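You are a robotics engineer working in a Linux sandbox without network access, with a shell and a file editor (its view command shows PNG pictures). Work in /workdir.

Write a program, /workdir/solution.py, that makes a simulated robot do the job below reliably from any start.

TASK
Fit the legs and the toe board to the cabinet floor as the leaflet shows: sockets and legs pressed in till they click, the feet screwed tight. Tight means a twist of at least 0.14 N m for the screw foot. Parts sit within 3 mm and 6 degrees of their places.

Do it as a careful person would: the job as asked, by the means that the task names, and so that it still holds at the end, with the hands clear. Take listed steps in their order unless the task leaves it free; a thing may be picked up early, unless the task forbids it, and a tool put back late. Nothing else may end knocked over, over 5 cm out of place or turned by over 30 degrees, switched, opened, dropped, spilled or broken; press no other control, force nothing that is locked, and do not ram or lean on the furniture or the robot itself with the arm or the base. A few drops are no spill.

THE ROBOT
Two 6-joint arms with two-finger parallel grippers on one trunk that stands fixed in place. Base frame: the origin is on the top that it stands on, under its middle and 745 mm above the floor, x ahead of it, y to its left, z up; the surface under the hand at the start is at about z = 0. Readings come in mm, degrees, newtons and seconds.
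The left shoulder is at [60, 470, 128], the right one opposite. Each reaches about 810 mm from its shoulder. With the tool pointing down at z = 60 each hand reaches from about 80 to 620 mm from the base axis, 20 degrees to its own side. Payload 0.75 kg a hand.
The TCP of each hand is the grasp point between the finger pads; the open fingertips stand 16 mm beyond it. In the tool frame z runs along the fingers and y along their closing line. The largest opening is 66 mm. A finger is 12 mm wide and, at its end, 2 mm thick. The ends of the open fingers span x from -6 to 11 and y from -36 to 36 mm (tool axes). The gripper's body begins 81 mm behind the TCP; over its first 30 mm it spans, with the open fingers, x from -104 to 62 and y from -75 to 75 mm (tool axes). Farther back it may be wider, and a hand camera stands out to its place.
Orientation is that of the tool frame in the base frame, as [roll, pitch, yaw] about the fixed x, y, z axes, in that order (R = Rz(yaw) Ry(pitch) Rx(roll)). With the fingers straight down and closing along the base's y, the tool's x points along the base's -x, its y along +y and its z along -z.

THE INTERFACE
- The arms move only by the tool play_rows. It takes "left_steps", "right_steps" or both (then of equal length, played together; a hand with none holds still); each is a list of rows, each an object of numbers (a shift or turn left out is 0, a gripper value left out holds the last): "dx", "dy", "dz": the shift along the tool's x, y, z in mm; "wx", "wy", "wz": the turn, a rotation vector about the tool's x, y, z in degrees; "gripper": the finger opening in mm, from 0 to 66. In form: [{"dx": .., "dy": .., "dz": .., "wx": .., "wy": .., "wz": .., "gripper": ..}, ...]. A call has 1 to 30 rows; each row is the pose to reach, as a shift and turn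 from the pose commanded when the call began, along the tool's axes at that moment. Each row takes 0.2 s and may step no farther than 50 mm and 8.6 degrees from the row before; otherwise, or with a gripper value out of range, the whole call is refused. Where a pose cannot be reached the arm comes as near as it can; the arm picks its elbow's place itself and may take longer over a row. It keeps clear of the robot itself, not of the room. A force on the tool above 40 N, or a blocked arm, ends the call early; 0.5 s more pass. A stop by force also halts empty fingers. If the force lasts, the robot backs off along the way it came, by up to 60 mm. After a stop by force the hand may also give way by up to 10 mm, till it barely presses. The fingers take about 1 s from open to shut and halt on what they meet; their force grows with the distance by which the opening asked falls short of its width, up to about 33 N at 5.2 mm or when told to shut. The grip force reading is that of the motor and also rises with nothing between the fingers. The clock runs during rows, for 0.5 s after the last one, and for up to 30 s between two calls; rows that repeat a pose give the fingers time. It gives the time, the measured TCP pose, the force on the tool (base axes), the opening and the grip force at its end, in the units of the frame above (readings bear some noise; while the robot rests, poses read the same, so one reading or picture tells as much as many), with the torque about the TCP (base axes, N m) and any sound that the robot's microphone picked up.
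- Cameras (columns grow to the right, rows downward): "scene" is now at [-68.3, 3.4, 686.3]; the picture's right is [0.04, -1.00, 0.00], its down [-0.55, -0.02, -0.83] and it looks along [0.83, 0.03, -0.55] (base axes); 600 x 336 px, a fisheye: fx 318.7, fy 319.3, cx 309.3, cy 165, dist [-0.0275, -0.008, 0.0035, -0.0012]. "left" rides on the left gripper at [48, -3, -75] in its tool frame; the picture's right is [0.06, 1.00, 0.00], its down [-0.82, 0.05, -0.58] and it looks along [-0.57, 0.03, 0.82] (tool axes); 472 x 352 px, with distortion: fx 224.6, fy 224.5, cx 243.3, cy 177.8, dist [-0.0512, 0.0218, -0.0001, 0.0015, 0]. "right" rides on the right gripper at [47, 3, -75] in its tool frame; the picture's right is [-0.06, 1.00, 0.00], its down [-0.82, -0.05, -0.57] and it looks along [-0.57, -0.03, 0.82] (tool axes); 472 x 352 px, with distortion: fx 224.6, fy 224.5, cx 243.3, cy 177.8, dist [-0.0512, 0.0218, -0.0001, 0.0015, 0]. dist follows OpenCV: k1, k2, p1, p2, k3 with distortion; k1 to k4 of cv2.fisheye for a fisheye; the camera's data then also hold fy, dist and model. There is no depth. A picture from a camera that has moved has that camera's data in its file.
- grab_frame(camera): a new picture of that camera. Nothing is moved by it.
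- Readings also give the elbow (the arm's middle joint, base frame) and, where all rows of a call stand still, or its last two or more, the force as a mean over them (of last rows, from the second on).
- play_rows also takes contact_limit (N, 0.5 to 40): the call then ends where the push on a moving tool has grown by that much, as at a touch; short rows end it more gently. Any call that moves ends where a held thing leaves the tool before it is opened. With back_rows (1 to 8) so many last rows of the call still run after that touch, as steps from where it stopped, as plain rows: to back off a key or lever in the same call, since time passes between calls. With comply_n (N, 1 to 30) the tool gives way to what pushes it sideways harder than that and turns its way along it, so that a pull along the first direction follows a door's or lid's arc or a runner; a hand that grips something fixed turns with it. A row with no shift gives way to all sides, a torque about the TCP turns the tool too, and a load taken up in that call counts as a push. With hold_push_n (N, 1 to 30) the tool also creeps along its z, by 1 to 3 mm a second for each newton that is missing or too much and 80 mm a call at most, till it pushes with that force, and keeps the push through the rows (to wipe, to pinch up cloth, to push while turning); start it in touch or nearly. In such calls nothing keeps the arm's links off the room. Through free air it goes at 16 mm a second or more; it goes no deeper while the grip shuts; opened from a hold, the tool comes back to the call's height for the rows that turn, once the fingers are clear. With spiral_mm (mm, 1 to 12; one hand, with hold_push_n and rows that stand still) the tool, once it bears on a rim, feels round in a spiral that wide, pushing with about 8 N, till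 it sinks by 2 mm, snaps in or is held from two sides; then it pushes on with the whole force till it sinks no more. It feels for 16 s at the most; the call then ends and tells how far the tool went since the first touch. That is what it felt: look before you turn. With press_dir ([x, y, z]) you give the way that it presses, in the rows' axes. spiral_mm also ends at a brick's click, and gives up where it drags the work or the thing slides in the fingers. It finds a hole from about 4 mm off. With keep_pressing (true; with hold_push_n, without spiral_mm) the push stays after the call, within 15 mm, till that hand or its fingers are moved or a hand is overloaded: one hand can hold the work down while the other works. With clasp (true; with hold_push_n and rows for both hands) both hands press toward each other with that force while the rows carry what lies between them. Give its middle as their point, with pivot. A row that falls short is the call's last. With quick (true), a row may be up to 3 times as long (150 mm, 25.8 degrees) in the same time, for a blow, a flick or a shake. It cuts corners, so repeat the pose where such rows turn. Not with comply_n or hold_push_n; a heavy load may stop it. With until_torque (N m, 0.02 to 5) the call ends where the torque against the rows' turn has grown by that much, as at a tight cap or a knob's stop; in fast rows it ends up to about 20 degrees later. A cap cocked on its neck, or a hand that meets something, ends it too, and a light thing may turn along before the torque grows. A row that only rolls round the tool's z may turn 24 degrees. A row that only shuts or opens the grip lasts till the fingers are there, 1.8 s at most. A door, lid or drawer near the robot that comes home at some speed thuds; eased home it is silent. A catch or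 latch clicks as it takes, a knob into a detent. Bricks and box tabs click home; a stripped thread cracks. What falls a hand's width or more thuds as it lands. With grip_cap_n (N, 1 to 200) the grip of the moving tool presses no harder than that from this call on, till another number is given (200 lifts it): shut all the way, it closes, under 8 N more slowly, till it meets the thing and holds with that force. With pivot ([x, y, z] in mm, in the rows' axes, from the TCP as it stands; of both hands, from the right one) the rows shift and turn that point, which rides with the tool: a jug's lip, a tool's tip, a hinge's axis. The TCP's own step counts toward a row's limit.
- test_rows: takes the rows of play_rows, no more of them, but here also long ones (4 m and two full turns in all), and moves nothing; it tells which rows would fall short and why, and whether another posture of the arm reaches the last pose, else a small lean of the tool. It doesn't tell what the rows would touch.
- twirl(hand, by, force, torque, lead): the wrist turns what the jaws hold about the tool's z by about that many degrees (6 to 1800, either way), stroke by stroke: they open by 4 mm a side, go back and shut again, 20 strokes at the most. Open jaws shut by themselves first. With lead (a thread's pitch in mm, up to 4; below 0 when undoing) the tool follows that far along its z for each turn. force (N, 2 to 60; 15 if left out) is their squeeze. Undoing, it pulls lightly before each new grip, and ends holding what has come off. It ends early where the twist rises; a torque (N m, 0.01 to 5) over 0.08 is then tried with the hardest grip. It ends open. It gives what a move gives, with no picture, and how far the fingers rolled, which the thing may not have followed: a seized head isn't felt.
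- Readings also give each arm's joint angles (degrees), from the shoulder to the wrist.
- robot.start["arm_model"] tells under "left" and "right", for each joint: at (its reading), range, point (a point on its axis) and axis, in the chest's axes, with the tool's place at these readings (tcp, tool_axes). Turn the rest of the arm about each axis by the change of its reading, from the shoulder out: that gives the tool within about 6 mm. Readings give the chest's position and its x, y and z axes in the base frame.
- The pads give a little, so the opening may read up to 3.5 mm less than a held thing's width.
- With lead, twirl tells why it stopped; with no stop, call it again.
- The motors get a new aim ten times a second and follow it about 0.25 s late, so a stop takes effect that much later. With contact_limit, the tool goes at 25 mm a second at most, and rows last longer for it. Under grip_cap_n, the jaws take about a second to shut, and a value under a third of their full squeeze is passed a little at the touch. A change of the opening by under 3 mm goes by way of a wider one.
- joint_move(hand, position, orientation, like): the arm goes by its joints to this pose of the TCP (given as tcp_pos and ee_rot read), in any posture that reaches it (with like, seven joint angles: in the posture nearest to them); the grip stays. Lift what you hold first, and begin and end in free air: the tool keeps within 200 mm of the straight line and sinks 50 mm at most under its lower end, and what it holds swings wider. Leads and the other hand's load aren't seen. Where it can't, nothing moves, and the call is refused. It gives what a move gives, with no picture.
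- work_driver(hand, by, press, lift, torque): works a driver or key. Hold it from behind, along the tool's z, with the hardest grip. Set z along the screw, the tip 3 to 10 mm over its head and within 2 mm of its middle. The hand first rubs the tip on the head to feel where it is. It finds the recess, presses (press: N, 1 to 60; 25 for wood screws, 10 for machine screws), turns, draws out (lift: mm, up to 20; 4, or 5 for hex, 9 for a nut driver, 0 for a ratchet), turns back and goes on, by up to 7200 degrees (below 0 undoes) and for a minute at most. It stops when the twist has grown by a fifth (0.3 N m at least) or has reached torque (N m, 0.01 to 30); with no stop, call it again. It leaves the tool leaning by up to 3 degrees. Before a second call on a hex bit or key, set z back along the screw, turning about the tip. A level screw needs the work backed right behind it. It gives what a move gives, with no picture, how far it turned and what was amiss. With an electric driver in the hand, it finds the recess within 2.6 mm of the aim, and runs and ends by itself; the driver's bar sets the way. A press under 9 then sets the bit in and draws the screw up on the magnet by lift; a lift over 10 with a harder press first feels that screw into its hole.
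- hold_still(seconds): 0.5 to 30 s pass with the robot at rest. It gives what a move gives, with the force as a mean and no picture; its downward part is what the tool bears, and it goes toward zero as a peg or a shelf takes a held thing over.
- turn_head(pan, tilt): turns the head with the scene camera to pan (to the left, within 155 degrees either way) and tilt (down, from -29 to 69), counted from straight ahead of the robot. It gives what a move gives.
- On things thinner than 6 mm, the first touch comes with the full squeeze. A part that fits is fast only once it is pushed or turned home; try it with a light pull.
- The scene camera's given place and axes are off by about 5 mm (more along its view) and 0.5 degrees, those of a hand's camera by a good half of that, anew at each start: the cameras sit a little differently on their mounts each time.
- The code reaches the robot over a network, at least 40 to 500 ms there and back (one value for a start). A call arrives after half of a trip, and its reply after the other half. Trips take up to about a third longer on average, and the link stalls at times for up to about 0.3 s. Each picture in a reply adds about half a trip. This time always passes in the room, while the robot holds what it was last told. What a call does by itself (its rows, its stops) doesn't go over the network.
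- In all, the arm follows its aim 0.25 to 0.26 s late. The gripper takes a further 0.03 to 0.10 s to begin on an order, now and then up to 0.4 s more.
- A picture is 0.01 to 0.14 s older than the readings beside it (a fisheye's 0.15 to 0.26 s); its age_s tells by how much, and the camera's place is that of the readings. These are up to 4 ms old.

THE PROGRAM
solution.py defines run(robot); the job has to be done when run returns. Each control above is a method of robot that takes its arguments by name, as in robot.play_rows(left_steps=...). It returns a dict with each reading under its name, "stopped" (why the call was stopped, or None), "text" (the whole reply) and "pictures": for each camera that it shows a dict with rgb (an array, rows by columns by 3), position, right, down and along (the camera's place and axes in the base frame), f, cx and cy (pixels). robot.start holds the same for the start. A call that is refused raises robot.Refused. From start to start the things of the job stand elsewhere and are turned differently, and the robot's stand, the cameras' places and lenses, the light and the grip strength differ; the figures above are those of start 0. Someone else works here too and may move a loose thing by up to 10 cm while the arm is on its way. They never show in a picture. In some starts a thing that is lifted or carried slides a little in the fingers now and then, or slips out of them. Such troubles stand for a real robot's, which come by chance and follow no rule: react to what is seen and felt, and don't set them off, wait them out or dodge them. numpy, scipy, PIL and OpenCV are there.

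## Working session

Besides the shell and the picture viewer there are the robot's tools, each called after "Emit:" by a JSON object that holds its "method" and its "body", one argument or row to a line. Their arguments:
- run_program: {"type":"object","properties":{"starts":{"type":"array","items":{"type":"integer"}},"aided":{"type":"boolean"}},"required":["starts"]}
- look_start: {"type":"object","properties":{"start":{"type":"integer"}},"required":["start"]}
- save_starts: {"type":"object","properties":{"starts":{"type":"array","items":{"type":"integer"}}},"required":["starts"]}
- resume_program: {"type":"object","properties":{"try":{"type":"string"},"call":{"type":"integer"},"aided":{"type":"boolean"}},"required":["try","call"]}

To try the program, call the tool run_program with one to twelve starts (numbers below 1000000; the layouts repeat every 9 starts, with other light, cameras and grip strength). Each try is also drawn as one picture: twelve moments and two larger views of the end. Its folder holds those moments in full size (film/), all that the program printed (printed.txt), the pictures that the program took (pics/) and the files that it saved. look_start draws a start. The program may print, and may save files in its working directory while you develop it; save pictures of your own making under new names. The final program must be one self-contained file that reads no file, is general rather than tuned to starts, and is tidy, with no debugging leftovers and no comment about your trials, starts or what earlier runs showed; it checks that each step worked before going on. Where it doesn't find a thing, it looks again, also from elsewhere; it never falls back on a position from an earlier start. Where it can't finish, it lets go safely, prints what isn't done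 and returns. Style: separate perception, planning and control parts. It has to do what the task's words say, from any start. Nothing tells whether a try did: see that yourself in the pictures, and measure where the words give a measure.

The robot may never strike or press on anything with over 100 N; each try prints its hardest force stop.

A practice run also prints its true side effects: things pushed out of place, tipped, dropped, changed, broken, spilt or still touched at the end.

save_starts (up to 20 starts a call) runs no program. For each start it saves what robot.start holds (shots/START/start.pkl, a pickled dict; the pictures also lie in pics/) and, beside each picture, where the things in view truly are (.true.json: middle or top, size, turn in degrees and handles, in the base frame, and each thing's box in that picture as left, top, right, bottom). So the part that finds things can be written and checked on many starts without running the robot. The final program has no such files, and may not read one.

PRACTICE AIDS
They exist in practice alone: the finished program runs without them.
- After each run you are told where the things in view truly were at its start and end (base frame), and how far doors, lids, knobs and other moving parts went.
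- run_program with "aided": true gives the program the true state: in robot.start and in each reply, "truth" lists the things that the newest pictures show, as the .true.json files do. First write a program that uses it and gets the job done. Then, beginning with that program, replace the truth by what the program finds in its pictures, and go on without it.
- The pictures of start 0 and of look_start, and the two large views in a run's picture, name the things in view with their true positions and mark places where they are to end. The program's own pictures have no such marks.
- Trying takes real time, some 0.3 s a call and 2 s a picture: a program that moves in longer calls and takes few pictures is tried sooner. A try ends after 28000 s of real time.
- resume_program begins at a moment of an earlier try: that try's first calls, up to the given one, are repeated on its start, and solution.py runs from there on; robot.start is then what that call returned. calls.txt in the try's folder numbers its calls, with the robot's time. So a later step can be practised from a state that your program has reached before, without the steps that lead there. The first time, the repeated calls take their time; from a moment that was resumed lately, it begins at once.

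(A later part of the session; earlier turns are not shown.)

Emit:
{"method": "run_program", "body": {
  "starts": [0,1,2,3,4,5,7,8,15,16,17,23],
  "aided": true
}}

```text
start 0: the program ran to its end; ended at 5 s after 6 calls; force stops 0; side effects: none; picture: runs/013_start0/film.png
truly, at the start (base frame, mm): toe clip middle [439.0, -150.0, 31.0], turned 90.0 degrees; toe clip middle [439.0, -235.0, 31.0], turned 90.0 degrees; short toe board middle [520.0, 435.0, 52.0], turned 180.0 degrees; leg socket middle [635.0, -150.0, 33.0], turned 90.0 degrees; cabinet leg middle [637.0, 280.0, 46.0], turned 90.0 degrees; screw foot middle [637.0, 358.0, 32.0], turned 90.0 degrees; leg socket middle [550.0, -150.0, 33.0], turned 90.0 degrees; cabinet leg middle [559.0, 280.0, 46.0], turned 90.0 degrees; screw foot middle [559.0, 358.0, 32.0], turned 90.0 degrees; leg socket middle [635.0, -235.0, 33.0], turned 90.0 degrees; cabinet leg middle [481.0, 280.0, 46.0], turned 90.0 degrees; screw foot middle [481.0, 358.0, 32.0], turned 90.0 degrees; leg socket middle [550.0, -235.0, 33.0], turned 90.0 degrees; cabinet leg middle [403.0, 280.0, 46.0], turned 90.0 degrees; screw foot middle [403.0, 358.0, 32.0], turned 90.0 degrees; legs leaflet middle [174.0, 25.0, 133.0], turned 90.0 degrees
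truly, at the end (base frame, mm): toe clip middle [439.0, -150.0, 31.0], turned 90.0 degrees; toe clip middle [439.0, -235.0, 31.0], turned 90.0 degrees; short toe board middle [520.0, 435.0, 52.0], turned 180.0 degrees; leg socket middle [635.0, -150.0, 33.0], turned 90.0 degrees; cabinet leg middle [637.0, 280.0, 46.0], turned 90.0 degrees; screw foot middle [637.0, 358.0, 32.0], turned 90.0 degrees; leg socket middle [550.0, -150.0, 33.0], turned 90.0 degrees; cabinet leg middle [559.0, 280.0, 46.0], turned 90.0 degrees; screw foot middle [559.0, 358.0, 32.0], turned 90.0 degrees; leg socket middle [635.0, -235.0, 33.0], turned 90.0 degrees; cabinet leg middle [481.0, 280.0, 46.0], turned 90.0 degrees; screw foot middle [481.0, 358.0, 32.0], turned 90.0 degrees; leg socket middle [550.0, -235.0, 33.0], turned 90.0 degrees; cabinet leg middle [403.0, 280.0, 46.0], turned 90.0 degrees; screw foot middle [403.0, 358.0, 32.0], turned 90.0 degrees; legs leaflet middle [174.0, 25.0, 133.0], turned 90.0 degrees
[378.5, 644.8, 223.2] [313.5, -276.4, 254.0] [-28.7, 1.8, 0.0, 88.8, -0.2, 91.0, -28.5] [37.4, -7.0, 0.0, 93.1, 0.0, 94.7, 37.2]

start 1: the program ran to its end; ended at 5 s after 6 calls; force stops 0; side effects: none; picture: runs/013_start1/film.png
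truly, at the start (base frame, mm): toe clip middle [439.0, -150.0, 31.0], turned 90.0 degrees; toe clip middle [439.0, -235.0, 31.0], turned 90.0 degrees; short toe board middle [520.0, 435.0, 52.0], turned 180.0 degrees; leg socket middle [635.0, -150.0, 33.0], turned 90.0 degrees; cabinet leg middle [637.0, 280.0, 46.0], turned 90.0 degrees; screw foot middle [637.0, 358.0, 32.0], turned 90.0 degrees; leg socket middle [550.0, -150.0, 33.0], turned 90.0 degrees; cabinet leg middle [559.0, 280.0, 46.0], turned 90.0 degrees; screw foot middle [559.0, 358.0, 32.0], turned 90.0 degrees; leg socket middle [635.0, -235.0, 33.0], turned 90.0 degrees; cabinet leg middle [481.0, 280.0, 46.0], turned 90.0 degrees; screw foot middle [481.0, 358.0, 32.0], turned 90.0 degrees; leg socket middle [550.0, -235.0, 33.0], turned 90.0 degrees; cabinet leg middle [403.0, 280.0, 46.0], turned 90.0 degrees; screw foot middle [403.0, 358.0, 32.0], turned 90.0 degrees; legs leaflet middle [176.0, 58.0, 133.0], turned 93.0 degrees
truly, at the end (base frame, mm): toe clip middle [439.0, -150.0, 31.0], turned 90.0 degrees; toe clip middle [439.0, -235.0, 31.0], turned 90.0 degrees; short toe board middle [520.0, 435.0, 52.0], turned 180.0 degrees; leg socket middle [635.0, -150.0, 33.0], turned 90.0 degrees; cabinet leg middle [637.0, 280.0, 46.0], turned 90.0 degrees; screw foot middle [637.0, 358.0, 32.0], turned 90.0 degrees; leg socket middle [550.0, -150.0, 33.0], turned 90.0 degrees; cabinet leg middle [559.0, 280.0, 46.0], turned 90.0 degrees; screw foot middle [559.0, 358.0, 32.0], turned 90.0 degrees; leg socket middle [635.0, -235.0, 33.0], turned 90.0 degrees; cabinet leg middle [481.0, 280.0, 46.0], turned 90.0 degrees; screw foot middle [481.0, 358.0, 32.0], turned 90.0 degrees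; leg socket middle [550.0, -235.0, 33.0], turned 90.0 degrees; cabinet leg middle [403.0, 280.0, 46.0], turned 90.0 degrees; screw foot middle [403.0, 358.0, 32.0], turned 90.0 degrees; legs leaflet middle [176.0, 58.0, 133.0], turned 93.0 degrees
[378.6, 644.4, 215.9] [369.7, -252.5, 226.7] [-28.7, 1.8, 0.0, 90.2, -0.1, 89.7, -28.5] [35.1, 4.2, 0.0, 85.1, 0.0, 91.5, 34.9]

start 2: the program ran to its end; ended at 7 s after 6 calls; force stops 0; side effects: none; picture: runs/013_start2/film.png
truly, at the start (base frame, mm): toe clip middle [439.0, -150.0, 31.0], turned 90.0 degrees; toe clip middle [439.0, -235.0, 31.0], turned 90.0 degrees; short toe board middle [520.0, 435.0, 52.0], turned 180.0 degrees; leg socket middle [635.0, -150.0, 33.0], turned 90.0 degrees; cabinet leg middle [637.0, 280.0, 46.0], turned 90.0 degrees; screw foot middle [637.0, 358.0, 32.0], turned 90.0 degrees; leg socket middle [550.0, -150.0, 33.0], turned 90.0 degrees; cabinet leg middle [559.0, 280.0, 46.0], turned 90.0 degrees; screw foot middle [559.0, 358.0, 32.0], turned 90.0 degrees; leg socket middle [635.0, -235.0, 33.0], turned 90.0 degrees; cabinet leg middle [481.0, 280.0, 46.0], turned 90.0 degrees; screw foot middle [481.0, 358.0, 32.0], turned 90.0 degrees; leg socket middle [550.0, -235.0, 33.0], turned 90.0 degrees; cabinet leg middle [403.0, 280.0, 46.0], turned 90.0 degrees; screw foot middle [403.0, 358.0, 32.0], turned 90.0 degrees; legs leaflet middle [177.0, 20.0, 133.0], turned 89.0 degrees
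truly, at the end (base frame, mm): toe clip middle [439.0, -150.0, 31.0], turned 90.0 degrees; toe clip middle [439.0, -235.0, 31.0], turned 90.0 degrees; short toe board middle [520.0, 435.0, 52.0], turned 180.0 degrees; leg socket middle [635.0, -150.0, 33.0], turned 90.0 degrees; cabinet leg middle [637.0, 280.0, 46.0], turned 90.0 degrees; screw foot middle [637.0, 358.0, 32.0], turned 90.0 degrees; leg socket middle [550.0, -150.0, 33.0], turned 90.0 degrees; cabinet leg middle [559.0, 280.0, 46.0], turned 90.0 degrees; screw foot middle [559.0, 358.0, 32.0], turned 90.0 degrees; leg socket middle [635.0, -235.0, 33.0], turned 90.0 degrees; cabinet leg middle [481.0, 280.0, 46.0], turned 90.0 degrees; screw foot middle [481.0, 358.0, 32.0], turned 90.0 degrees; leg socket middle [550.0, -235.0, 33.0], turned 90.0 degrees; cabinet leg middle [403.0, 280.0, 46.0], turned 90.0 degrees; screw foot middle [403.0, 358.0, 32.0], turned 90.0 degrees; legs leaflet middle [177.0, 20.0, 133.0], turned 89.0 degrees
[378.7, 644.4, 222.9] [348.0, -230.1, 226.6] [-28.7, 1.8, 0.0, 88.9, -0.1, 91.0, -28.5] [39.8, 3.6, 0.0, 86.0, 0.0, 91.3, 39.6]

start 3: the program ran to its end; ended at 8 s after 6 calls; force stops 0; side effects: none; picture: runs/013_start3/film.png
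truly, at the start (base frame, mm): toe clip middle [439.0, -150.0, 31.0], turned 90.0 degrees; toe clip middle [439.0, -235.0, 31.0], turned 90.0 degrees; short toe board middle [520.0, 435.0, 52.0], turned 180.0 degrees; leg socket middle [635.0, -150.0, 33.0], turned 90.0 degrees; cabinet leg middle [637.0, 280.0, 46.0], turned 90.0 degrees; screw foot middle [637.0, 358.0, 32.0], turned 90.0 degrees; leg socket middle [550.0, -150.0, 33.0], turned 90.0 degrees; cabinet leg middle [559.0, 280.0, 46.0], turned 90.0 degrees; screw foot middle [559.0, 358.0, 32.0], turned 90.0 degrees; leg socket middle [635.0, -235.0, 33.0], turned 90.0 degrees; cabinet leg middle [481.0, 280.0, 46.0], turned 90.0 degrees; screw foot middle [481.0, 358.0, 32.0], turned 90.0 degrees; leg socket middle [550.0, -235.0, 33.0], turned 90.0 degrees; cabinet leg middle [403.0, 280.0, 46.0], turned 90.0 degrees; screw foot middle [403.0, 358.0, 32.0], turned 90.0 degrees; legs leaflet middle [176.0, -11.0, 133.0], turned 89.0 degrees
truly, at the end (base frame, mm): toe clip middle [439.0, -150.0, 31.0], turned 90.0 degrees; toe clip middle [439.0, -235.0, 31.0], turned 90.0 degrees; short toe board middle [520.0, 435.0, 52.0], turned 180.0 degrees; leg socket middle [635.0, -150.0, 33.0], turned 90.0 degrees; cabinet leg middle [637.0, 280.0, 46.0], turned 90.0 degrees; screw foot middle [637.0, 358.0, 32.0], turned 90.0 degrees; leg socket middle [550.0, -150.0, 33.0], turned 90.0 degrees; cabinet leg middle [559.0, 280.0, 46.0], turned 90.0 degrees; screw foot middle [559.0, 358.0, 32.0], turned 90.0 degrees; leg socket middle [635.0, -235.0, 33.0], turned 90.0 degrees; cabinet leg middle [481.0, 280.0, 46.0], turned 90.0 degrees; screw foot middle [481.0, 358.0, 32.0], turned 90.0 degrees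; leg socket middle [550.0, -235.0, 33.0], turned 90.0 degrees; cabinet leg middle [403.0, 280.0, 46.0], turned 90.0 degrees; screw foot middle [403.0, 358.0, 32.0], turned 90.0 degrees; legs leaflet middle [176.0, -11.0, 133.0], turned 89.0 degrees
[378.5, 644.6, 215.5] [351.5, -224.3, 226.8] [-28.7, 1.8, 0.0, 90.2, -0.1, 89.6, -28.5] [40.1, 4.8, 0.0, 84.4, 0.0, 91.7, 39.9]

start 4: the program ran to its end; ended at 5 s after 6 calls; force stops 0; side effects: none; picture: runs/013_start4/film.png
truly, at the start (base frame, mm): toe clip middle [439.0, -150.0, 31.0], turned 90.0 degrees; toe clip middle [439.0, -235.0, 31.0], turned 90.0 degrees; short toe board middle [520.0, 435.0, 52.0], turned 180.0 degrees; leg socket middle [635.0, -150.0, 33.0], turned 90.0 degrees; cabinet leg middle [637.0, 280.0, 46.0], turned 90.0 degrees; screw foot middle [637.0, 358.0, 32.0], turned 90.0 degrees; leg socket middle [550.0, -150.0, 33.0], turned 90.0 degrees; cabinet leg middle [559.0, 280.0, 46.0], turned 90.0 degrees; screw foot middle [559.0, 358.0, 32.0], turned 90.0 degrees; leg socket middle [635.0, -235.0, 33.0], turned 90.0 degrees; cabinet leg middle [481.0, 280.0, 46.0], turned 90.0 degrees; screw foot middle [481.0, 358.0, 32.0], turned 90.0 degrees; leg socket middle [550.0, -235.0, 33.0], turned 90.0 degrees; cabinet leg middle [403.0, 280.0, 46.0], turned 90.0 degrees; screw foot middle [403.0, 358.0, 32.0], turned 90.0 degrees; legs leaflet middle [179.0, 61.0, 133.0], turned 88.0 degrees
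truly, at the end (base frame, mm): toe clip middle [439.0, -150.0, 31.0], turned 90.0 degrees; toe clip middle [439.0, -235.0, 31.0], turned 90.0 degrees; short toe board middle [520.0, 435.0, 52.0], turned 180.0 degrees; leg socket middle [635.0, -150.0, 33.0], turned 90.0 degrees; cabinet leg middle [637.0, 280.0, 46.0], turned 90.0 degrees; screw foot middle [637.0, 358.0, 32.0], turned 90.0 degrees; leg socket middle [550.0, -150.0, 33.0], turned 90.0 degrees; cabinet leg middle [559.0, 280.0, 46.0], turned 90.0 degrees; screw foot middle [559.0, 358.0, 32.0], turned 90.0 degrees; leg socket middle [635.0, -235.0, 33.0], turned 90.0 degrees; cabinet leg middle [481.0, 280.0, 46.0], turned 90.0 degrees; screw foot middle [481.0, 358.0, 32.0], turned 90.0 degrees; leg socket middle [550.0, -235.0, 33.0], turned 90.0 degrees; cabinet leg middle [403.0, 280.0, 46.0], turned 90.0 degrees; screw foot middle [403.0, 358.0, 32.0], turned 90.0 degrees; legs leaflet middle [179.0, 61.0, 133.0], turned 88.0 degrees
[378.6, 644.5, 213.8] [382.1, -242.0, 226.5] [-28.7, 1.8, 0.0, 90.6, -0.1, 89.2, -28.5] [35.3, 7.4, 0.0, 81.0, 0.0, 92.5, 35.1]

start 5: the program ran to its end; ended at 5 s after 6 calls; force stops 0; side effects: none; picture: runs/013_start5/film.png
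truly, at the start (base frame, mm): toe clip middle [439.0, -150.0, 31.0], turned 90.0 degrees; toe clip middle [439.0, -235.0, 31.0], turned 90.0 degrees; short toe board middle [520.0, 435.0, 52.0], turned 180.0 degrees; leg socket middle [635.0, -150.0, 33.0], turned 90.0 degrees; cabinet leg middle [637.0, 280.0, 46.0], turned 90.0 degrees; screw foot middle [637.0, 358.0, 32.0], turned 90.0 degrees; leg socket middle [550.0, -150.0, 33.0], turned 90.0 degrees; cabinet leg middle [559.0, 280.0, 46.0], turned 90.0 degrees; screw foot middle [559.0, 358.0, 32.0], turned 90.0 degrees; leg socket middle [635.0, -235.0, 33.0], turned 90.0 degrees; cabinet leg middle [481.0, 280.0, 46.0], turned 90.0 degrees; screw foot middle [481.0, 358.0, 32.0], turned 90.0 degrees; leg socket middle [550.0, -235.0, 33.0], turned 90.0 degrees; cabinet leg middle [403.0, 280.0, 46.0], turned 90.0 degrees; screw foot middle [403.0, 358.0, 32.0], turned 90.0 degrees; legs leaflet middle [170.0, 123.0, 133.0], turned 93.0 degrees
truly, at the end (base frame, mm): toe clip middle [439.0, -150.0, 31.0], turned 90.0 degrees; toe clip middle [439.0, -235.0, 31.0], turned 90.0 degrees; short toe board middle [520.0, 435.0, 52.0], turned 180.0 degrees; leg socket middle [635.0, -150.0, 33.0], turned 90.0 degrees; cabinet leg middle [637.0, 280.0, 46.0], turned 90.0 degrees; screw foot middle [637.0, 358.0, 32.0], turned 90.0 degrees; leg socket middle [550.0, -150.0, 33.0], turned 90.0 degrees; cabinet leg middle [559.0, 280.0, 46.0], turned 90.0 degrees; screw foot middle [559.0, 358.0, 32.0], turned 90.0 degrees; leg socket middle [635.0, -235.0, 33.0], turned 90.0 degrees; cabinet leg middle [481.0, 280.0, 46.0], turned 90.0 degrees; screw foot middle [481.0, 358.0, 32.0], turned 90.0 degrees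; leg socket middle [550.0, -235.0, 33.0], turned 90.0 degrees; cabinet leg middle [403.0, 280.0, 46.0], turned 90.0 degrees; screw foot middle [403.0, 358.0, 32.0], turned 90.0 degrees; legs leaflet middle [170.0, 123.0, 133.0], turned 93.0 degrees
[343.6, 79.9, 225.0] [319.8, -268.9, 262.9] [54.0, 27.5, 0.0, 51.4, 0.0, 102.1, 53.6] [37.8, -5.0, 0.0, 89.1, 0.0, 96.7, 37.6]

start 7: the program ran to its end; ended at 6 s after 6 calls; force stops 0; side effects: none; picture: runs/013_start7/film.png
truly, at the start (base frame, mm): toe clip middle [439.0, -150.0, 31.0], turned 90.0 degrees; toe clip middle [439.0, -235.0, 31.0], turned 90.0 degrees; short toe board middle [520.0, 435.0, 52.0], turned 180.0 degrees; leg socket middle [635.0, -150.0, 33.0], turned 90.0 degrees; cabinet leg middle [637.0, 280.0, 46.0], turned 90.0 degrees; screw foot middle [637.0, 358.0, 32.0], turned 90.0 degrees; leg socket middle [550.0, -150.0, 33.0], turned 90.0 degrees; cabinet leg middle [559.0, 280.0, 46.0], turned 90.0 degrees; screw foot middle [559.0, 358.0, 32.0], turned 90.0 degrees; leg socket middle [635.0, -235.0, 33.0], turned 90.0 degrees; cabinet leg middle [481.0, 280.0, 46.0], turned 90.0 degrees; screw foot middle [481.0, 358.0, 32.0], turned 90.0 degrees; leg socket middle [550.0, -235.0, 33.0], turned 90.0 degrees; cabinet leg middle [403.0, 280.0, 46.0], turned 90.0 degrees; screw foot middle [403.0, 358.0, 32.0], turned 90.0 degrees
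truly, at the end (base frame, mm): toe clip middle [439.0, -150.0, 31.0], turned 90.0 degrees; toe clip middle [439.0, -235.0, 31.0], turned 90.0 degrees; short toe board middle [520.0, 435.0, 52.0], turned 180.0 degrees; leg socket middle [635.0, -150.0, 33.0], turned 90.0 degrees; cabinet leg middle [637.0, 280.0, 46.0], turned 90.0 degrees; screw foot middle [637.0, 358.0, 32.0], turned 90.0 degrees; leg socket middle [550.0, -150.0, 33.0], turned 90.0 degrees; cabinet leg middle [559.0, 280.0, 46.0], turned 90.0 degrees; screw foot middle [559.0, 358.0, 32.0], turned 90.0 degrees; leg socket middle [635.0, -235.0, 33.0], turned 90.0 degrees; cabinet leg middle [481.0, 280.0, 46.0], turned 90.0 degrees; screw foot middle [481.0, 358.0, 32.0], turned 90.0 degrees; leg socket middle [550.0, -235.0, 33.0], turned 90.0 degrees; cabinet leg middle [403.0, 280.0, 46.0], turned 90.0 degrees; screw foot middle [403.0, 358.0, 32.0], turned 90.0 degrees
[378.4, 644.6, 222.8] [308.6, -281.2, 293.3] [-28.7, 1.8, 0.0, 88.9, -0.1, 91.0, -28.5] [37.1, -7.3, 0.0, 85.8, 0.2, 102.2, 36.9]

start 8: the program ran to its end; ended at 6 s after 6 calls; force stops 0; side effects: none; picture: runs/013_start8/film.png
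truly, at the start (base frame, mm): toe clip middle [439.0, -150.0, 31.0], turned 90.0 degrees; toe clip middle [439.0, -235.0, 31.0], turned 90.0 degrees; short toe board middle [520.0, 435.0, 52.0], turned 180.0 degrees; leg socket middle [635.0, -150.0, 33.0], turned 90.0 degrees; cabinet leg middle [637.0, 280.0, 46.0], turned 90.0 degrees; screw foot middle [637.0, 358.0, 32.0], turned 90.0 degrees; leg socket middle [550.0, -150.0, 33.0], turned 90.0 degrees; cabinet leg middle [559.0, 280.0, 46.0], turned 90.0 degrees; screw foot middle [559.0, 358.0, 32.0], turned 90.0 degrees; leg socket middle [635.0, -235.0, 33.0], turned 90.0 degrees; cabinet leg middle [481.0, 280.0, 46.0], turned 90.0 degrees; screw foot middle [481.0, 358.0, 32.0], turned 90.0 degrees; leg socket middle [550.0, -235.0, 33.0], turned 90.0 degrees; cabinet leg middle [403.0, 280.0, 46.0], turned 90.0 degrees; screw foot middle [403.0, 358.0, 32.0], turned 90.0 degrees
truly, at the end (base frame, mm): toe clip middle [439.0, -150.0, 31.0], turned 90.0 degrees; toe clip middle [439.0, -235.0, 31.0], turned 90.0 degrees; short toe board middle [520.0, 435.0, 52.0], turned 180.0 degrees; leg socket middle [635.0, -150.0, 33.0], turned 90.0 degrees; cabinet leg middle [637.0, 280.0, 46.0], turned 90.0 degrees; screw foot middle [637.0, 358.0, 32.0], turned 90.0 degrees; leg socket middle [550.0, -150.0, 33.0], turned 90.0 degrees; cabinet leg middle [559.0, 280.0, 46.0], turned 90.0 degrees; screw foot middle [559.0, 358.0, 32.0], turned 90.0 degrees; leg socket middle [635.0, -235.0, 33.0], turned 90.0 degrees; cabinet leg middle [481.0, 280.0, 46.0], turned 90.0 degrees; screw foot middle [481.0, 358.0, 32.0], turned 90.0 degrees; leg socket middle [550.0, -235.0, 33.0], turned 90.0 degrees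; cabinet leg middle [403.0, 280.0, 46.0], turned 90.0 degrees; screw foot middle [403.0, 358.0, 32.0], turned 90.0 degrees
[378.7, 644.5, 215.5] [284.5, -210.3, 307.2] [-28.7, 1.8, 0.0, 90.4, -0.1, 89.5, -28.5] [49.2, -0.6, 0.0, 75.4, 0.0, 105.9, 49.0]

start 15: the program ran to its end; ended at 5 s after 6 calls; force stops 0; side effects: none; picture: runs/013_start15/film.png
truly, at the start (base frame, mm): toe clip middle [439.0, -150.0, 31.0], turned 90.0 degrees; toe clip middle [439.0, -235.0, 31.0], turned 90.0 degrees; short toe board middle [520.0, 435.0, 52.0], turned -180.0 degrees; leg socket middle [635.0, -150.0, 33.0], turned 90.0 degrees; cabinet leg middle [637.0, 280.0, 46.0], turned 90.0 degrees; screw foot middle [637.0, 358.0, 32.0], turned 90.0 degrees; leg socket middle [550.0, -150.0, 33.0], turned 90.0 degrees; cabinet leg middle [559.0, 280.0, 46.0], turned 90.0 degrees; screw foot middle [559.0, 358.0, 32.0], turned 90.0 degrees; leg socket middle [635.0, -235.0, 33.0], turned 90.0 degrees; cabinet leg middle [481.0, 280.0, 46.0], turned 90.0 degrees; screw foot middle [481.0, 358.0, 32.0], turned 90.0 degrees; leg socket middle [550.0, -235.0, 33.0], turned 90.0 degrees; cabinet leg middle [403.0, 280.0, 46.0], turned 90.0 degrees; screw foot middle [403.0, 358.0, 32.0], turned 90.0 degrees
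truly, at the end (base frame, mm): toe clip middle [439.0, -150.0, 31.0], turned 90.0 degrees; toe clip middle [439.0, -235.0, 31.0], turned 90.0 degrees; short toe board middle [520.0, 435.0, 52.0], turned -180.0 degrees; leg socket middle [635.0, -150.0, 33.0], turned 90.0 degrees; cabinet leg middle [637.0, 280.0, 46.0], turned 90.0 degrees; screw foot middle [637.0, 358.0, 32.0], turned 90.0 degrees; leg socket middle [550.0, -150.0, 33.0], turned 90.0 degrees; cabinet leg middle [559.0, 280.0, 46.0], turned 90.0 degrees; screw foot middle [559.0, 358.0, 32.0], turned 90.0 degrees; leg socket middle [635.0, -235.0, 33.0], turned 90.0 degrees; cabinet leg middle [481.0, 280.0, 46.0], turned 90.0 degrees; screw foot middle [481.0, 358.0, 32.0], turned 90.0 degrees; leg socket middle [550.0, -235.0, 33.0], turned 90.0 degrees; cabinet leg middle [403.0, 280.0, 46.0], turned 90.0 degrees; screw foot middle [403.0, 358.0, 32.0], turned 90.0 degrees
[378.5, 644.3, 217.4] [396.0, -469.5, 221.2] [-28.7, 1.8, 0.0, 89.9, 0.0, 90.0, -28.5] [0.1, -3.9, 0.0, 95.9, -0.1, 88.8, -0.2]

start 16: the program ran to its end; ended at 6 s after 6 calls; force stops 0; side effects: none; picture: runs/013_start16/film.png
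truly, at the start (base frame, mm): toe clip middle [439.0, -150.0, 31.0], turned 90.0 degrees; toe clip middle [439.0, -235.0, 31.0], turned 90.0 degrees; short toe board middle [520.0, 435.0, 52.0], turned -180.0 degrees; leg socket middle [635.0, -150.0, 33.0], turned 90.0 degrees; cabinet leg middle [637.0, 280.0, 46.0], turned 90.0 degrees; screw foot middle [637.0, 358.0, 32.0], turned 90.0 degrees; leg socket middle [550.0, -150.0, 33.0], turned 90.0 degrees; cabinet leg middle [559.0, 280.0, 46.0], turned 90.0 degrees; screw foot middle [559.0, 358.0, 32.0], turned 90.0 degrees; leg socket middle [635.0, -235.0, 33.0], turned 90.0 degrees; cabinet leg middle [481.0, 280.0, 46.0], turned 90.0 degrees; screw foot middle [481.0, 358.0, 32.0], turned 90.0 degrees; leg socket middle [550.0, -235.0, 33.0], turned 90.0 degrees; cabinet leg middle [403.0, 280.0, 46.0], turned 90.0 degrees; screw foot middle [403.0, 358.0, 32.0], turned 90.0 degrees; cabinet floor panel middle [520.0, 70.0, 21.0], turned 90.0 degrees
truly, at the end (base frame, mm): toe clip middle [439.0, -150.0, 31.0], turned 90.0 degrees; toe clip middle [439.0, -235.0, 31.0], turned 90.0 degrees; short toe board middle [520.0, 435.0, 52.0], turned -180.0 degrees; leg socket middle [635.0, -150.0, 33.0], turned 90.0 degrees; cabinet leg middle [637.0, 280.0, 46.0], turned 90.0 degrees; screw foot middle [637.0, 358.0, 32.0], turned 90.0 degrees; leg socket middle [550.0, -150.0, 33.0], turned 90.0 degrees; cabinet leg middle [559.0, 280.0, 46.0], turned 90.0 degrees; screw foot middle [559.0, 358.0, 32.0], turned 90.0 degrees; leg socket middle [635.0, -235.0, 33.0], turned 90.0 degrees; cabinet leg middle [481.0, 280.0, 46.0], turned 90.0 degrees; screw foot middle [481.0, 358.0, 32.0], turned 90.0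 degrees; leg socket middle [550.0, -235.0, 33.0], turned 90.0 degrees; cabinet leg middle [403.0, 280.0, 46.0], turned 90.0 degrees; screw foot middle [403.0, 358.0, 32.0], turned 90.0 degrees; cabinet floor panel middle [520.0, 70.0, 21.0], turned 90.0 degrees
[396.3, 470.8, 256.7] [340.2, -240.8, 262.9] [-0.2, -3.6, 0.0, 88.8, 0.1, 95.7, -0.2] [39.2, 1.5, 0.0, 81.6, 0.2, 97.8, 38.9]

start 17: the program ran to its end; ended at 5 s after 6 calls; force stops 0; side effects: none; picture: runs/013_start17/film.png
truly, at the start (base frame, mm): toe clip middle [439.0, -150.0, 31.0], turned 90.0 degrees; toe clip middle [439.0, -235.0, 31.0], turned 90.0 degrees; short toe board middle [520.0, 435.0, 52.0], turned 180.0 degrees; leg socket middle [635.0, -150.0, 33.0], turned 90.0 degrees; cabinet leg middle [637.0, 280.0, 46.0], turned 90.0 degrees; screw foot middle [637.0, 358.0, 32.0], turned 90.0 degrees; leg socket middle [550.0, -150.0, 33.0], turned 90.0 degrees; cabinet leg middle [559.0, 280.0, 46.0], turned 90.0 degrees; screw foot middle [559.0, 358.0, 32.0], turned 90.0 degrees; leg socket middle [635.0, -235.0, 33.0], turned 90.0 degrees; cabinet leg middle [481.0, 280.0, 46.0], turned 90.0 degrees; screw foot middle [481.0, 358.0, 32.0], turned 90.0 degrees; leg socket middle [550.0, -235.0, 33.0], turned 90.0 degrees; cabinet leg middle [403.0, 280.0, 46.0], turned 90.0 degrees; screw foot middle [403.0, 358.0, 32.0], turned 90.0 degrees; legs leaflet middle [171.0, 172.0, 133.0], turned 90.0 degrees
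truly, at the end (base frame, mm): toe clip middle [439.0, -150.0, 31.0], turned 90.0 degrees; toe clip middle [439.0, -235.0, 31.0], turned 90.0 degrees; short toe board middle [520.0, 435.0, 52.0], turned 180.0 degrees; leg socket middle [635.0, -150.0, 33.0], turned 90.0 degrees; cabinet leg middle [637.0, 280.0, 46.0], turned 90.0 degrees; screw foot middle [637.0, 358.0, 32.0], turned 90.0 degrees; leg socket middle [550.0, -150.0, 33.0], turned 90.0 degrees; cabinet leg middle [559.0, 280.0, 46.0], turned 90.0 degrees; screw foot middle [559.0, 358.0, 32.0], turned 90.0 degrees; leg socket middle [635.0, -235.0, 33.0], turned 90.0 degrees; cabinet leg middle [481.0, 280.0, 46.0], turned 90.0 degrees; screw foot middle [481.0, 358.0, 32.0], turned 90.0 degrees; leg socket middle [550.0, -235.0, 33.0], turned 90.0 degrees; cabinet leg middle [403.0, 280.0, 46.0], turned 90.0 degrees; screw foot middle [403.0, 358.0, 32.0], turned 90.0 degrees; legs leaflet middle [171.0, 172.0, 133.0], turned 90.0 degrees
[395.5, 469.2, 202.9] [310.0, -281.2, 331.9] [0.1, -3.8, 0.0, 99.3, -0.1, 85.3, 0.0] [37.1, -5.0, 0.0, 75.6, -0.1, 110.2, 36.9]

start 23: the program ran to its end; ended at 5 s after 6 calls; force stops 0; side effects: none; picture: runs/013_start23/film.png
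truly, at the start (base frame, mm): toe clip middle [439.0, -150.0, 31.0], turned 90.0 degrees; toe clip middle [439.0, -235.0, 31.0], turned 90.0 degrees; short toe board middle [520.0, 435.0, 52.0], turned 180.0 degrees; leg socket middle [635.0, -150.0, 33.0], turned 90.0 degrees; cabinet leg middle [637.0, 280.0, 46.0], turned 90.0 degrees; screw foot middle [637.0, 358.0, 32.0], turned 90.0 degrees; leg socket middle [550.0, -150.0, 33.0], turned 90.0 degrees; cabinet leg middle [559.0, 280.0, 46.0], turned 90.0 degrees; screw foot middle [559.0, 358.0, 32.0], turned 90.0 degrees; leg socket middle [635.0, -235.0, 33.0], turned 90.0 degrees; cabinet leg middle [481.0, 280.0, 46.0], turned 90.0 degrees; screw foot middle [481.0, 358.0, 32.0], turned 90.0 degrees; leg socket middle [550.0, -235.0, 33.0], turned 90.0 degrees; cabinet leg middle [403.0, 280.0, 46.0], turned 90.0 degrees; screw foot middle [403.0, 358.0, 32.0], turned 90.0 degrees
truly, at the end (base frame, mm): toe clip middle [439.0, -150.0, 31.0], turned 90.0 degrees; toe clip middle [439.0, -235.0, 31.0], turned 90.0 degrees; short toe board middle [520.0, 435.0, 52.0], turned 180.0 degrees; leg socket middle [635.0, -150.0, 33.0], turned 90.0 degrees; cabinet leg middle [637.0, 280.0, 46.0], turned 90.0 degrees; screw foot middle [637.0, 358.0, 32.0], turned 90.0 degrees; leg socket middle [550.0, -150.0, 33.0], turned 90.0 degrees; cabinet leg middle [559.0, 280.0, 46.0], turned 90.0 degrees; screw foot middle [559.0, 358.0, 32.0], turned 90.0 degrees; leg socket middle [635.0, -235.0, 33.0], turned 90.0 degrees; cabinet leg middle [481.0, 280.0, 46.0], turned 90.0 degrees; screw foot middle [481.0, 358.0, 32.0], turned 90.0 degrees; leg socket middle [550.0, -235.0, 33.0], turned 90.0 degrees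; cabinet leg middle [403.0, 280.0, 46.0], turned 90.0 degrees; screw foot middle [403.0, 358.0, 32.0], turned 90.0 degrees
[378.2, 644.1, 215.5] [314.5, -275.9, 289.0] [-28.7, 1.8, 0.0, 90.3, -0.1, 89.6, -28.5] [37.4, -5.9, 0.0, 85.1, 0.0, 101.6, 37.3]
```

```bash
cd /workdir && ls && ls src dev && wc -l src/*.py dev/*.py && cat mk.sh && cat src/a_geom.py src/b_shapes.py
```

```text
dev
m.png
m2.png
mk.sh
pics
runs
shots
solution.py
src
start0
tools_montage.py
dev:
P.json
ba.py
base.py
cam.py
e1.py
e2.py
err.pkl
fing.py
harness.py
kin.py
lib.py
model.py
mont.py
plot.py
t1.py
t10.py
t11.py
t12.py
t13.py
t14.py
t15.py
t16.py
t2.py
t3.py
t4.py
t5.py
t6.py
t7.py
t8.py
t9.py
v1.py
v2.py
v3.py
views.pkl
views2.pkl
x1.py
x2.py
x3.py
x4.py
x5.py
x6.py
xlib.py

src:
a_geom.py
b_shapes.py
c_view.py
d_kit.py
f_kin.py
h_arm.py
    93 src/a_geom.py
   139 src/b_shapes.py
   224 src/c_view.py
    95 src/d_kit.py
   117 src/f_kin.py
   143 src/h_arm.py
    69 dev/ba.py
    21 dev/base.py
    24 dev/cam.py
    22 dev/e1.py
    44 dev/e2.py
    64 dev/fing.py
    59 dev/harness.py
    31 dev/kin.py
     6 dev/lib.py
    63 dev/model.py
    10 dev/mont.py
    10 dev/plot.py
    13 dev/t1.py
    28 dev/t10.py
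    12 dev/t11.py
    81 dev/t12.py
    28 dev/t13.py
    14 dev/t14.py
     9 dev/t15.py
    11 dev/t16.py
    24 dev/t2.py
    22 dev/t3.py
    48 dev/t4.py
    27 dev/t5.py
    20 dev/t6.py
    12 dev/t7.py
     8 dev/t8.py
     8 dev/t9.py
     9 dev/v1.py
     6 dev/v2.py
    13 dev/v3.py
    36 dev/x1.py
    17 dev/x2.py
    25 dev/x3.py
   105 dev/x4.py
    44 dev/x5.py
     6 dev/x6.py
   118 dev/xlib.py
  1978 total
#!/bin/sh
# usage: mk.sh extra files...
cd /workdir && cat src/*.py dev/harness.py "$@" > solution.py && python3 -c "import ast;ast.parse(open('/workdir/solution.py').read())"
import itertools
import math

import cv2
import numpy as np
from scipy.spatial.transform import Rotation

# ======================================================================================
# Geometry (mm and radians unless a name says degrees; poses are 4 x 4 matrices)
# ======================================================================================

AHEAD, LEFT, UP = np.eye(3)


class Trouble(Exception):
    """A step did not go as planned."""


def unit(v):
    v = np.asarray(v, float)
    return v / np.maximum(np.linalg.norm(v, axis=-1, keepdims=True), 1e-12)


def rot(v):
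    return cv2.Rodrigues(np.asarray(v, float).reshape(3))[0]


def rot_log(R):
    return Rotation.from_matrix(R).as_rotvec()


def rot_z(angle):
    return rot([0, 0, angle])


def pose(p=(0, 0, 0), R=None):
    T = np.eye(4)
    T[:3, 3] = p
    if R is not None:
        T[:3, :3] = R
    return T


def inverse(T):
    return pose(-T[:3, :3].T @ T[:3, 3], T[:3, :3].T)


def apply(T, points):
    return np.asarray(points, float) @ T[:3, :3].T + T[:3, 3]


def shifted(T, shift):
    return pose(T[:3, 3] + shift, T[:3, :3])


def turned(T, R, about):
    """The pose T turned by R about a point."""
    return pose(about + R @ (T[:3, 3] - about), R @ T[:3, :3])


def nudged(T, twist):
    """The pose T shifted by twist[:3] and turned about its own origin by twist[3:]."""
    return pose(T[:3, 3] + twist[:3], rot(twist[3:]) @ T[:3, :3])


def gap(A, B):
    """The twist that takes B to A."""
    return np.r_[A[:3, 3] - B[:3, 3], rot_log(A[:3, :3] @ B[:3, :3].T)]


def yaw_of(T):
    return math.atan2(T[1, 0], T[0, 0])


def lean_of(T):
    return math.acos(min(1.0, T[2, 2]))


def wrap(angle, period=2 * math.pi):
    return (angle + period / 2) % period - period / 2


def swing(a, b):
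    """The shortest turn that takes direction a to direction b."""
    axis = np.cross(unit(a), unit(b))
    return rot(unit(axis) * math.atan2(np.linalg.norm(axis), unit(a) @ unit(b)))


def spread(shift, degrees):
    """Standard deviations of a twist."""
    return np.r_[np.broadcast_to(shift, 3), np.radians(np.broadcast_to(degrees, 3))]


# ======================================================================================
# Perception: solids that can be drawn and matched against pictures
# ======================================================================================

COLOURS = {
    "birch": (222, 184, 134), "beech": (190, 155, 112), "mat": (122, 102, 82), "bench": (200, 165, 115),
    "black": (52, 53, 58), "cavity": (36, 37, 40), "steel": (112, 114, 128), "brass": (190, 148, 62),
    "pad": (135, 135, 140), "white": (222, 220, 216), "blue": (80, 125, 195), "bore": (105, 75, 48),
    "finger": (46, 45, 46),
}


class Lathe:
    """A solid of revolution about z. The outline is (radius, z, colour of the face that follows), anticlockwise."""

    def __init__(self, outline):
        self.r = np.array([o[0] for o in outline], float)
        self.z = np.array([o[1] for o in outline], float)
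        normals = unit(np.c_[np.diff(self.z), -np.diff(self.r)])
        self.colour = np.array([COLOURS[o[2]] for o in outline[:-1]]) * (0.74 + 0.26 * normals[:, 1:])
        reach = self.r.max()
        self.corners = np.array(list(itertools.product((-reach, reach), (-reach, reach), (self.z.min(), self.z.max()))))

    def hit(self, eye, rays):
        """Distance along each ray to the solid, and the colour there."""
        r0, z0, dr, dz = self.r[:-1], self.z[:-1], np.diff(self.r), np.diff(self.z)
        flat = np.abs(dz) < 1e-9
        slope = dr / np.where(flat, 1, dz)
        up = np.where(np.abs(rays[:, 2:]) < 1e-9, 1e-9, rays[:, 2:])
        base = r0 + slope * (eye[2] - z0)
        a = (rays[:, :2] ** 2).sum(1)[:, None] - (slope * up) ** 2
        b = (rays[:, :2] @ eye[:2])[:, None] - base * slope * up
        disc = b * b - a * (eye[:2] @ eye[:2] - base ** 2)
        root = np.sqrt(np.maximum(disc, 0))
        best = np.full(a.shape, np.inf)
        for sign in (1, -1):
            t = (-b + sign * root) / np.where(np.abs(a) < 1e-12, 1e-12, a)
            along = (eye[2] + t * up - z0) / np.where(flat, 1, dz)
            good = (disc > 0) & (t > 0) & (along >= 0) & (along <= 1) & ~flat
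            best = np.where(good & (t < best), t, best)
        t = (z0 - eye[2]) / up
        along = (np.hypot(eye[0] + t * rays[:, :1], eye[1] + t * rays[:, 1:2]) - r0) / np.where(dr == 0, 1, dr)
        best = np.where(flat & (t > 0) & (along >= 0) & (along <= 1), t, best)
        return best.min(1), self.colour[best.argmin(1)]

    def edges(self, eye, step):
        """Points and tangents along the rims and the outline seen from the eye; step is the angle between points."""
        points, tangents = [], []
        distance, bearing = math.hypot(eye[0], eye[1]), math.atan2(eye[1], eye[0])
        pitch = step * max(40.0, math.hypot(distance, eye[2] - self.z.mean()))
        for r, z in zip(self.r, self.z):
            if r > 0:
                a = bearing + np.linspace(0, 2 * math.pi, int(np.clip(6.3 * r / pitch, 14, 60)), endpoint=False)
                points.append(np.c_[r * np.cos(a), r * np.sin(a), np.full(len(a), z)])
                tangents.append(np.c_[-np.sin(a), np.cos(a), 0 * a])
        for r0, r1, z0, z1 in zip(self.r, self.r[1:], self.z, self.z[1:]):
            count = int(abs(z1 - z0) / pitch)
            cosine = (r0 + (r1 - r0) / (z1 - z0) * (eye[2] - z0)) / max(distance, 1e-6) if count else 1
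            if abs(cosine) < 1:
                for a in (bearing + math.acos(cosine), bearing - math.acos(cosine)):
                    ends = np.array([[r * math.cos(a), r * math.sin(a), z] for r, z in ((r0, z0), (r1, z1))])
                    share = (np.arange(count)[:, None] + 0.5) / count
                    points.append(ends[0] + share * (ends[1] - ends[0]))
                    tangents.append(np.tile(unit(ends[1] - ends[0]), (count, 1)))
        return np.vstack(points), np.vstack(tangents)


class Block:
    """A box between two corners."""

    def __init__(self, low, high, colour):
        self.low, self.high = np.minimum(low, high).astype(float), np.maximum(low, high).astype(float)
        self.colour = np.array(COLOURS[colour], float)
        self.corners = np.array(list(itertools.product(*zip(self.low, self.high))))

    def hit(self, eye, rays):
        rays = np.where(np.abs(rays) < 1e-9, 1e-9, rays)
        a, b = (self.low - eye) / rays, (self.high - eye) / rays
        enter = np.minimum(a, b)
        near, far = enter.max(1), np.maximum(a, b).min(1)
        shade = np.where(enter.argmax(1) == 2, 1.0, 0.74)
        return np.where((near <= far) & (near > 0), near, np.inf), self.colour * shade[:, None]

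    def edges(self, eye, step):
        points, tangents = [], []
        for i, j in itertools.combinations(range(8), 2):
            if i ^ j in (1, 2, 4):
                line = line_points(self.corners[i], self.corners[j], eye, step)
                points.append(line)
                tangents.append(np.tile(unit(self.corners[j] - self.corners[i]), (len(line), 1)))
        return np.vstack(points), np.vstack(tangents)


def line_points(a, b, eye, step):
    """Points between a and b that lie evenly apart as seen from the eye."""
    share = np.linspace(0, 1, 25)
    seen = unit(a + share[:, None] * (b - a) - eye)
    arc = np.r_[0, np.cumsum(np.linalg.norm(np.diff(seen, axis=0), axis=1))]
    count = int(arc[-1] / step + 0.3)
    return a + np.interp((np.arange(count) + 0.5) / max(count, 1) * arc[-1], arc, share)[:, None] * (b - a)


class Shape:
    """Solids, each with its place in the thing's own frame."""

    def __init__(self, *solids):
        self.solids = [(s[0], np.array(s[1], float)) if isinstance(s, tuple) else (s, np.zeros(3)) for s in solids]
        corners = np.vstack([solid.corners + at for solid, at in self.solids])
        self.low, self.high = corners.min(0), corners.max(0)
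        self.middle, self.reach = (self.low + self.high) / 2, np.linalg.norm(self.high - self.low) / 2


class Thing:
    """A shape at a pose. doubt holds the standard deviations of that pose."""

    def __init__(self, kind, shape, T, doubt=None):
        self.kind, self.shape, self.T = kind, shape, T
        self.doubt = np.zeros(6) if doubt is None else doubt

    @property
    def p(self):
        return self.T[:3, 3]


def cast(things, eye, rays):
    """Distance, colour and index of the thing that each ray meets first."""
    depth, colour, index = np.full(len(rays), np.inf), np.zeros((len(rays), 3)), np.full(len(rays), -1)
    for number, thing in enumerate(things):
        to_middle = apply(thing.T, thing.shape.middle) - eye
        near = np.flatnonzero(to_middle @ to_middle - np.maximum(rays @ to_middle, 0) ** 2 < thing.shape.reach ** 2)
        if len(near):
            own_eye, own_rays = apply(inverse(thing.T), eye), rays[near] @ thing.T[:3, :3]
            for solid, at in thing.shape.solids:
                t, c = solid.hit(own_eye - at, own_rays)
                first = t < depth[near]
                depth[near[first]], colour[near[first]], index[near[first]] = t[first], c[first], number
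    return depth, colour, index
```

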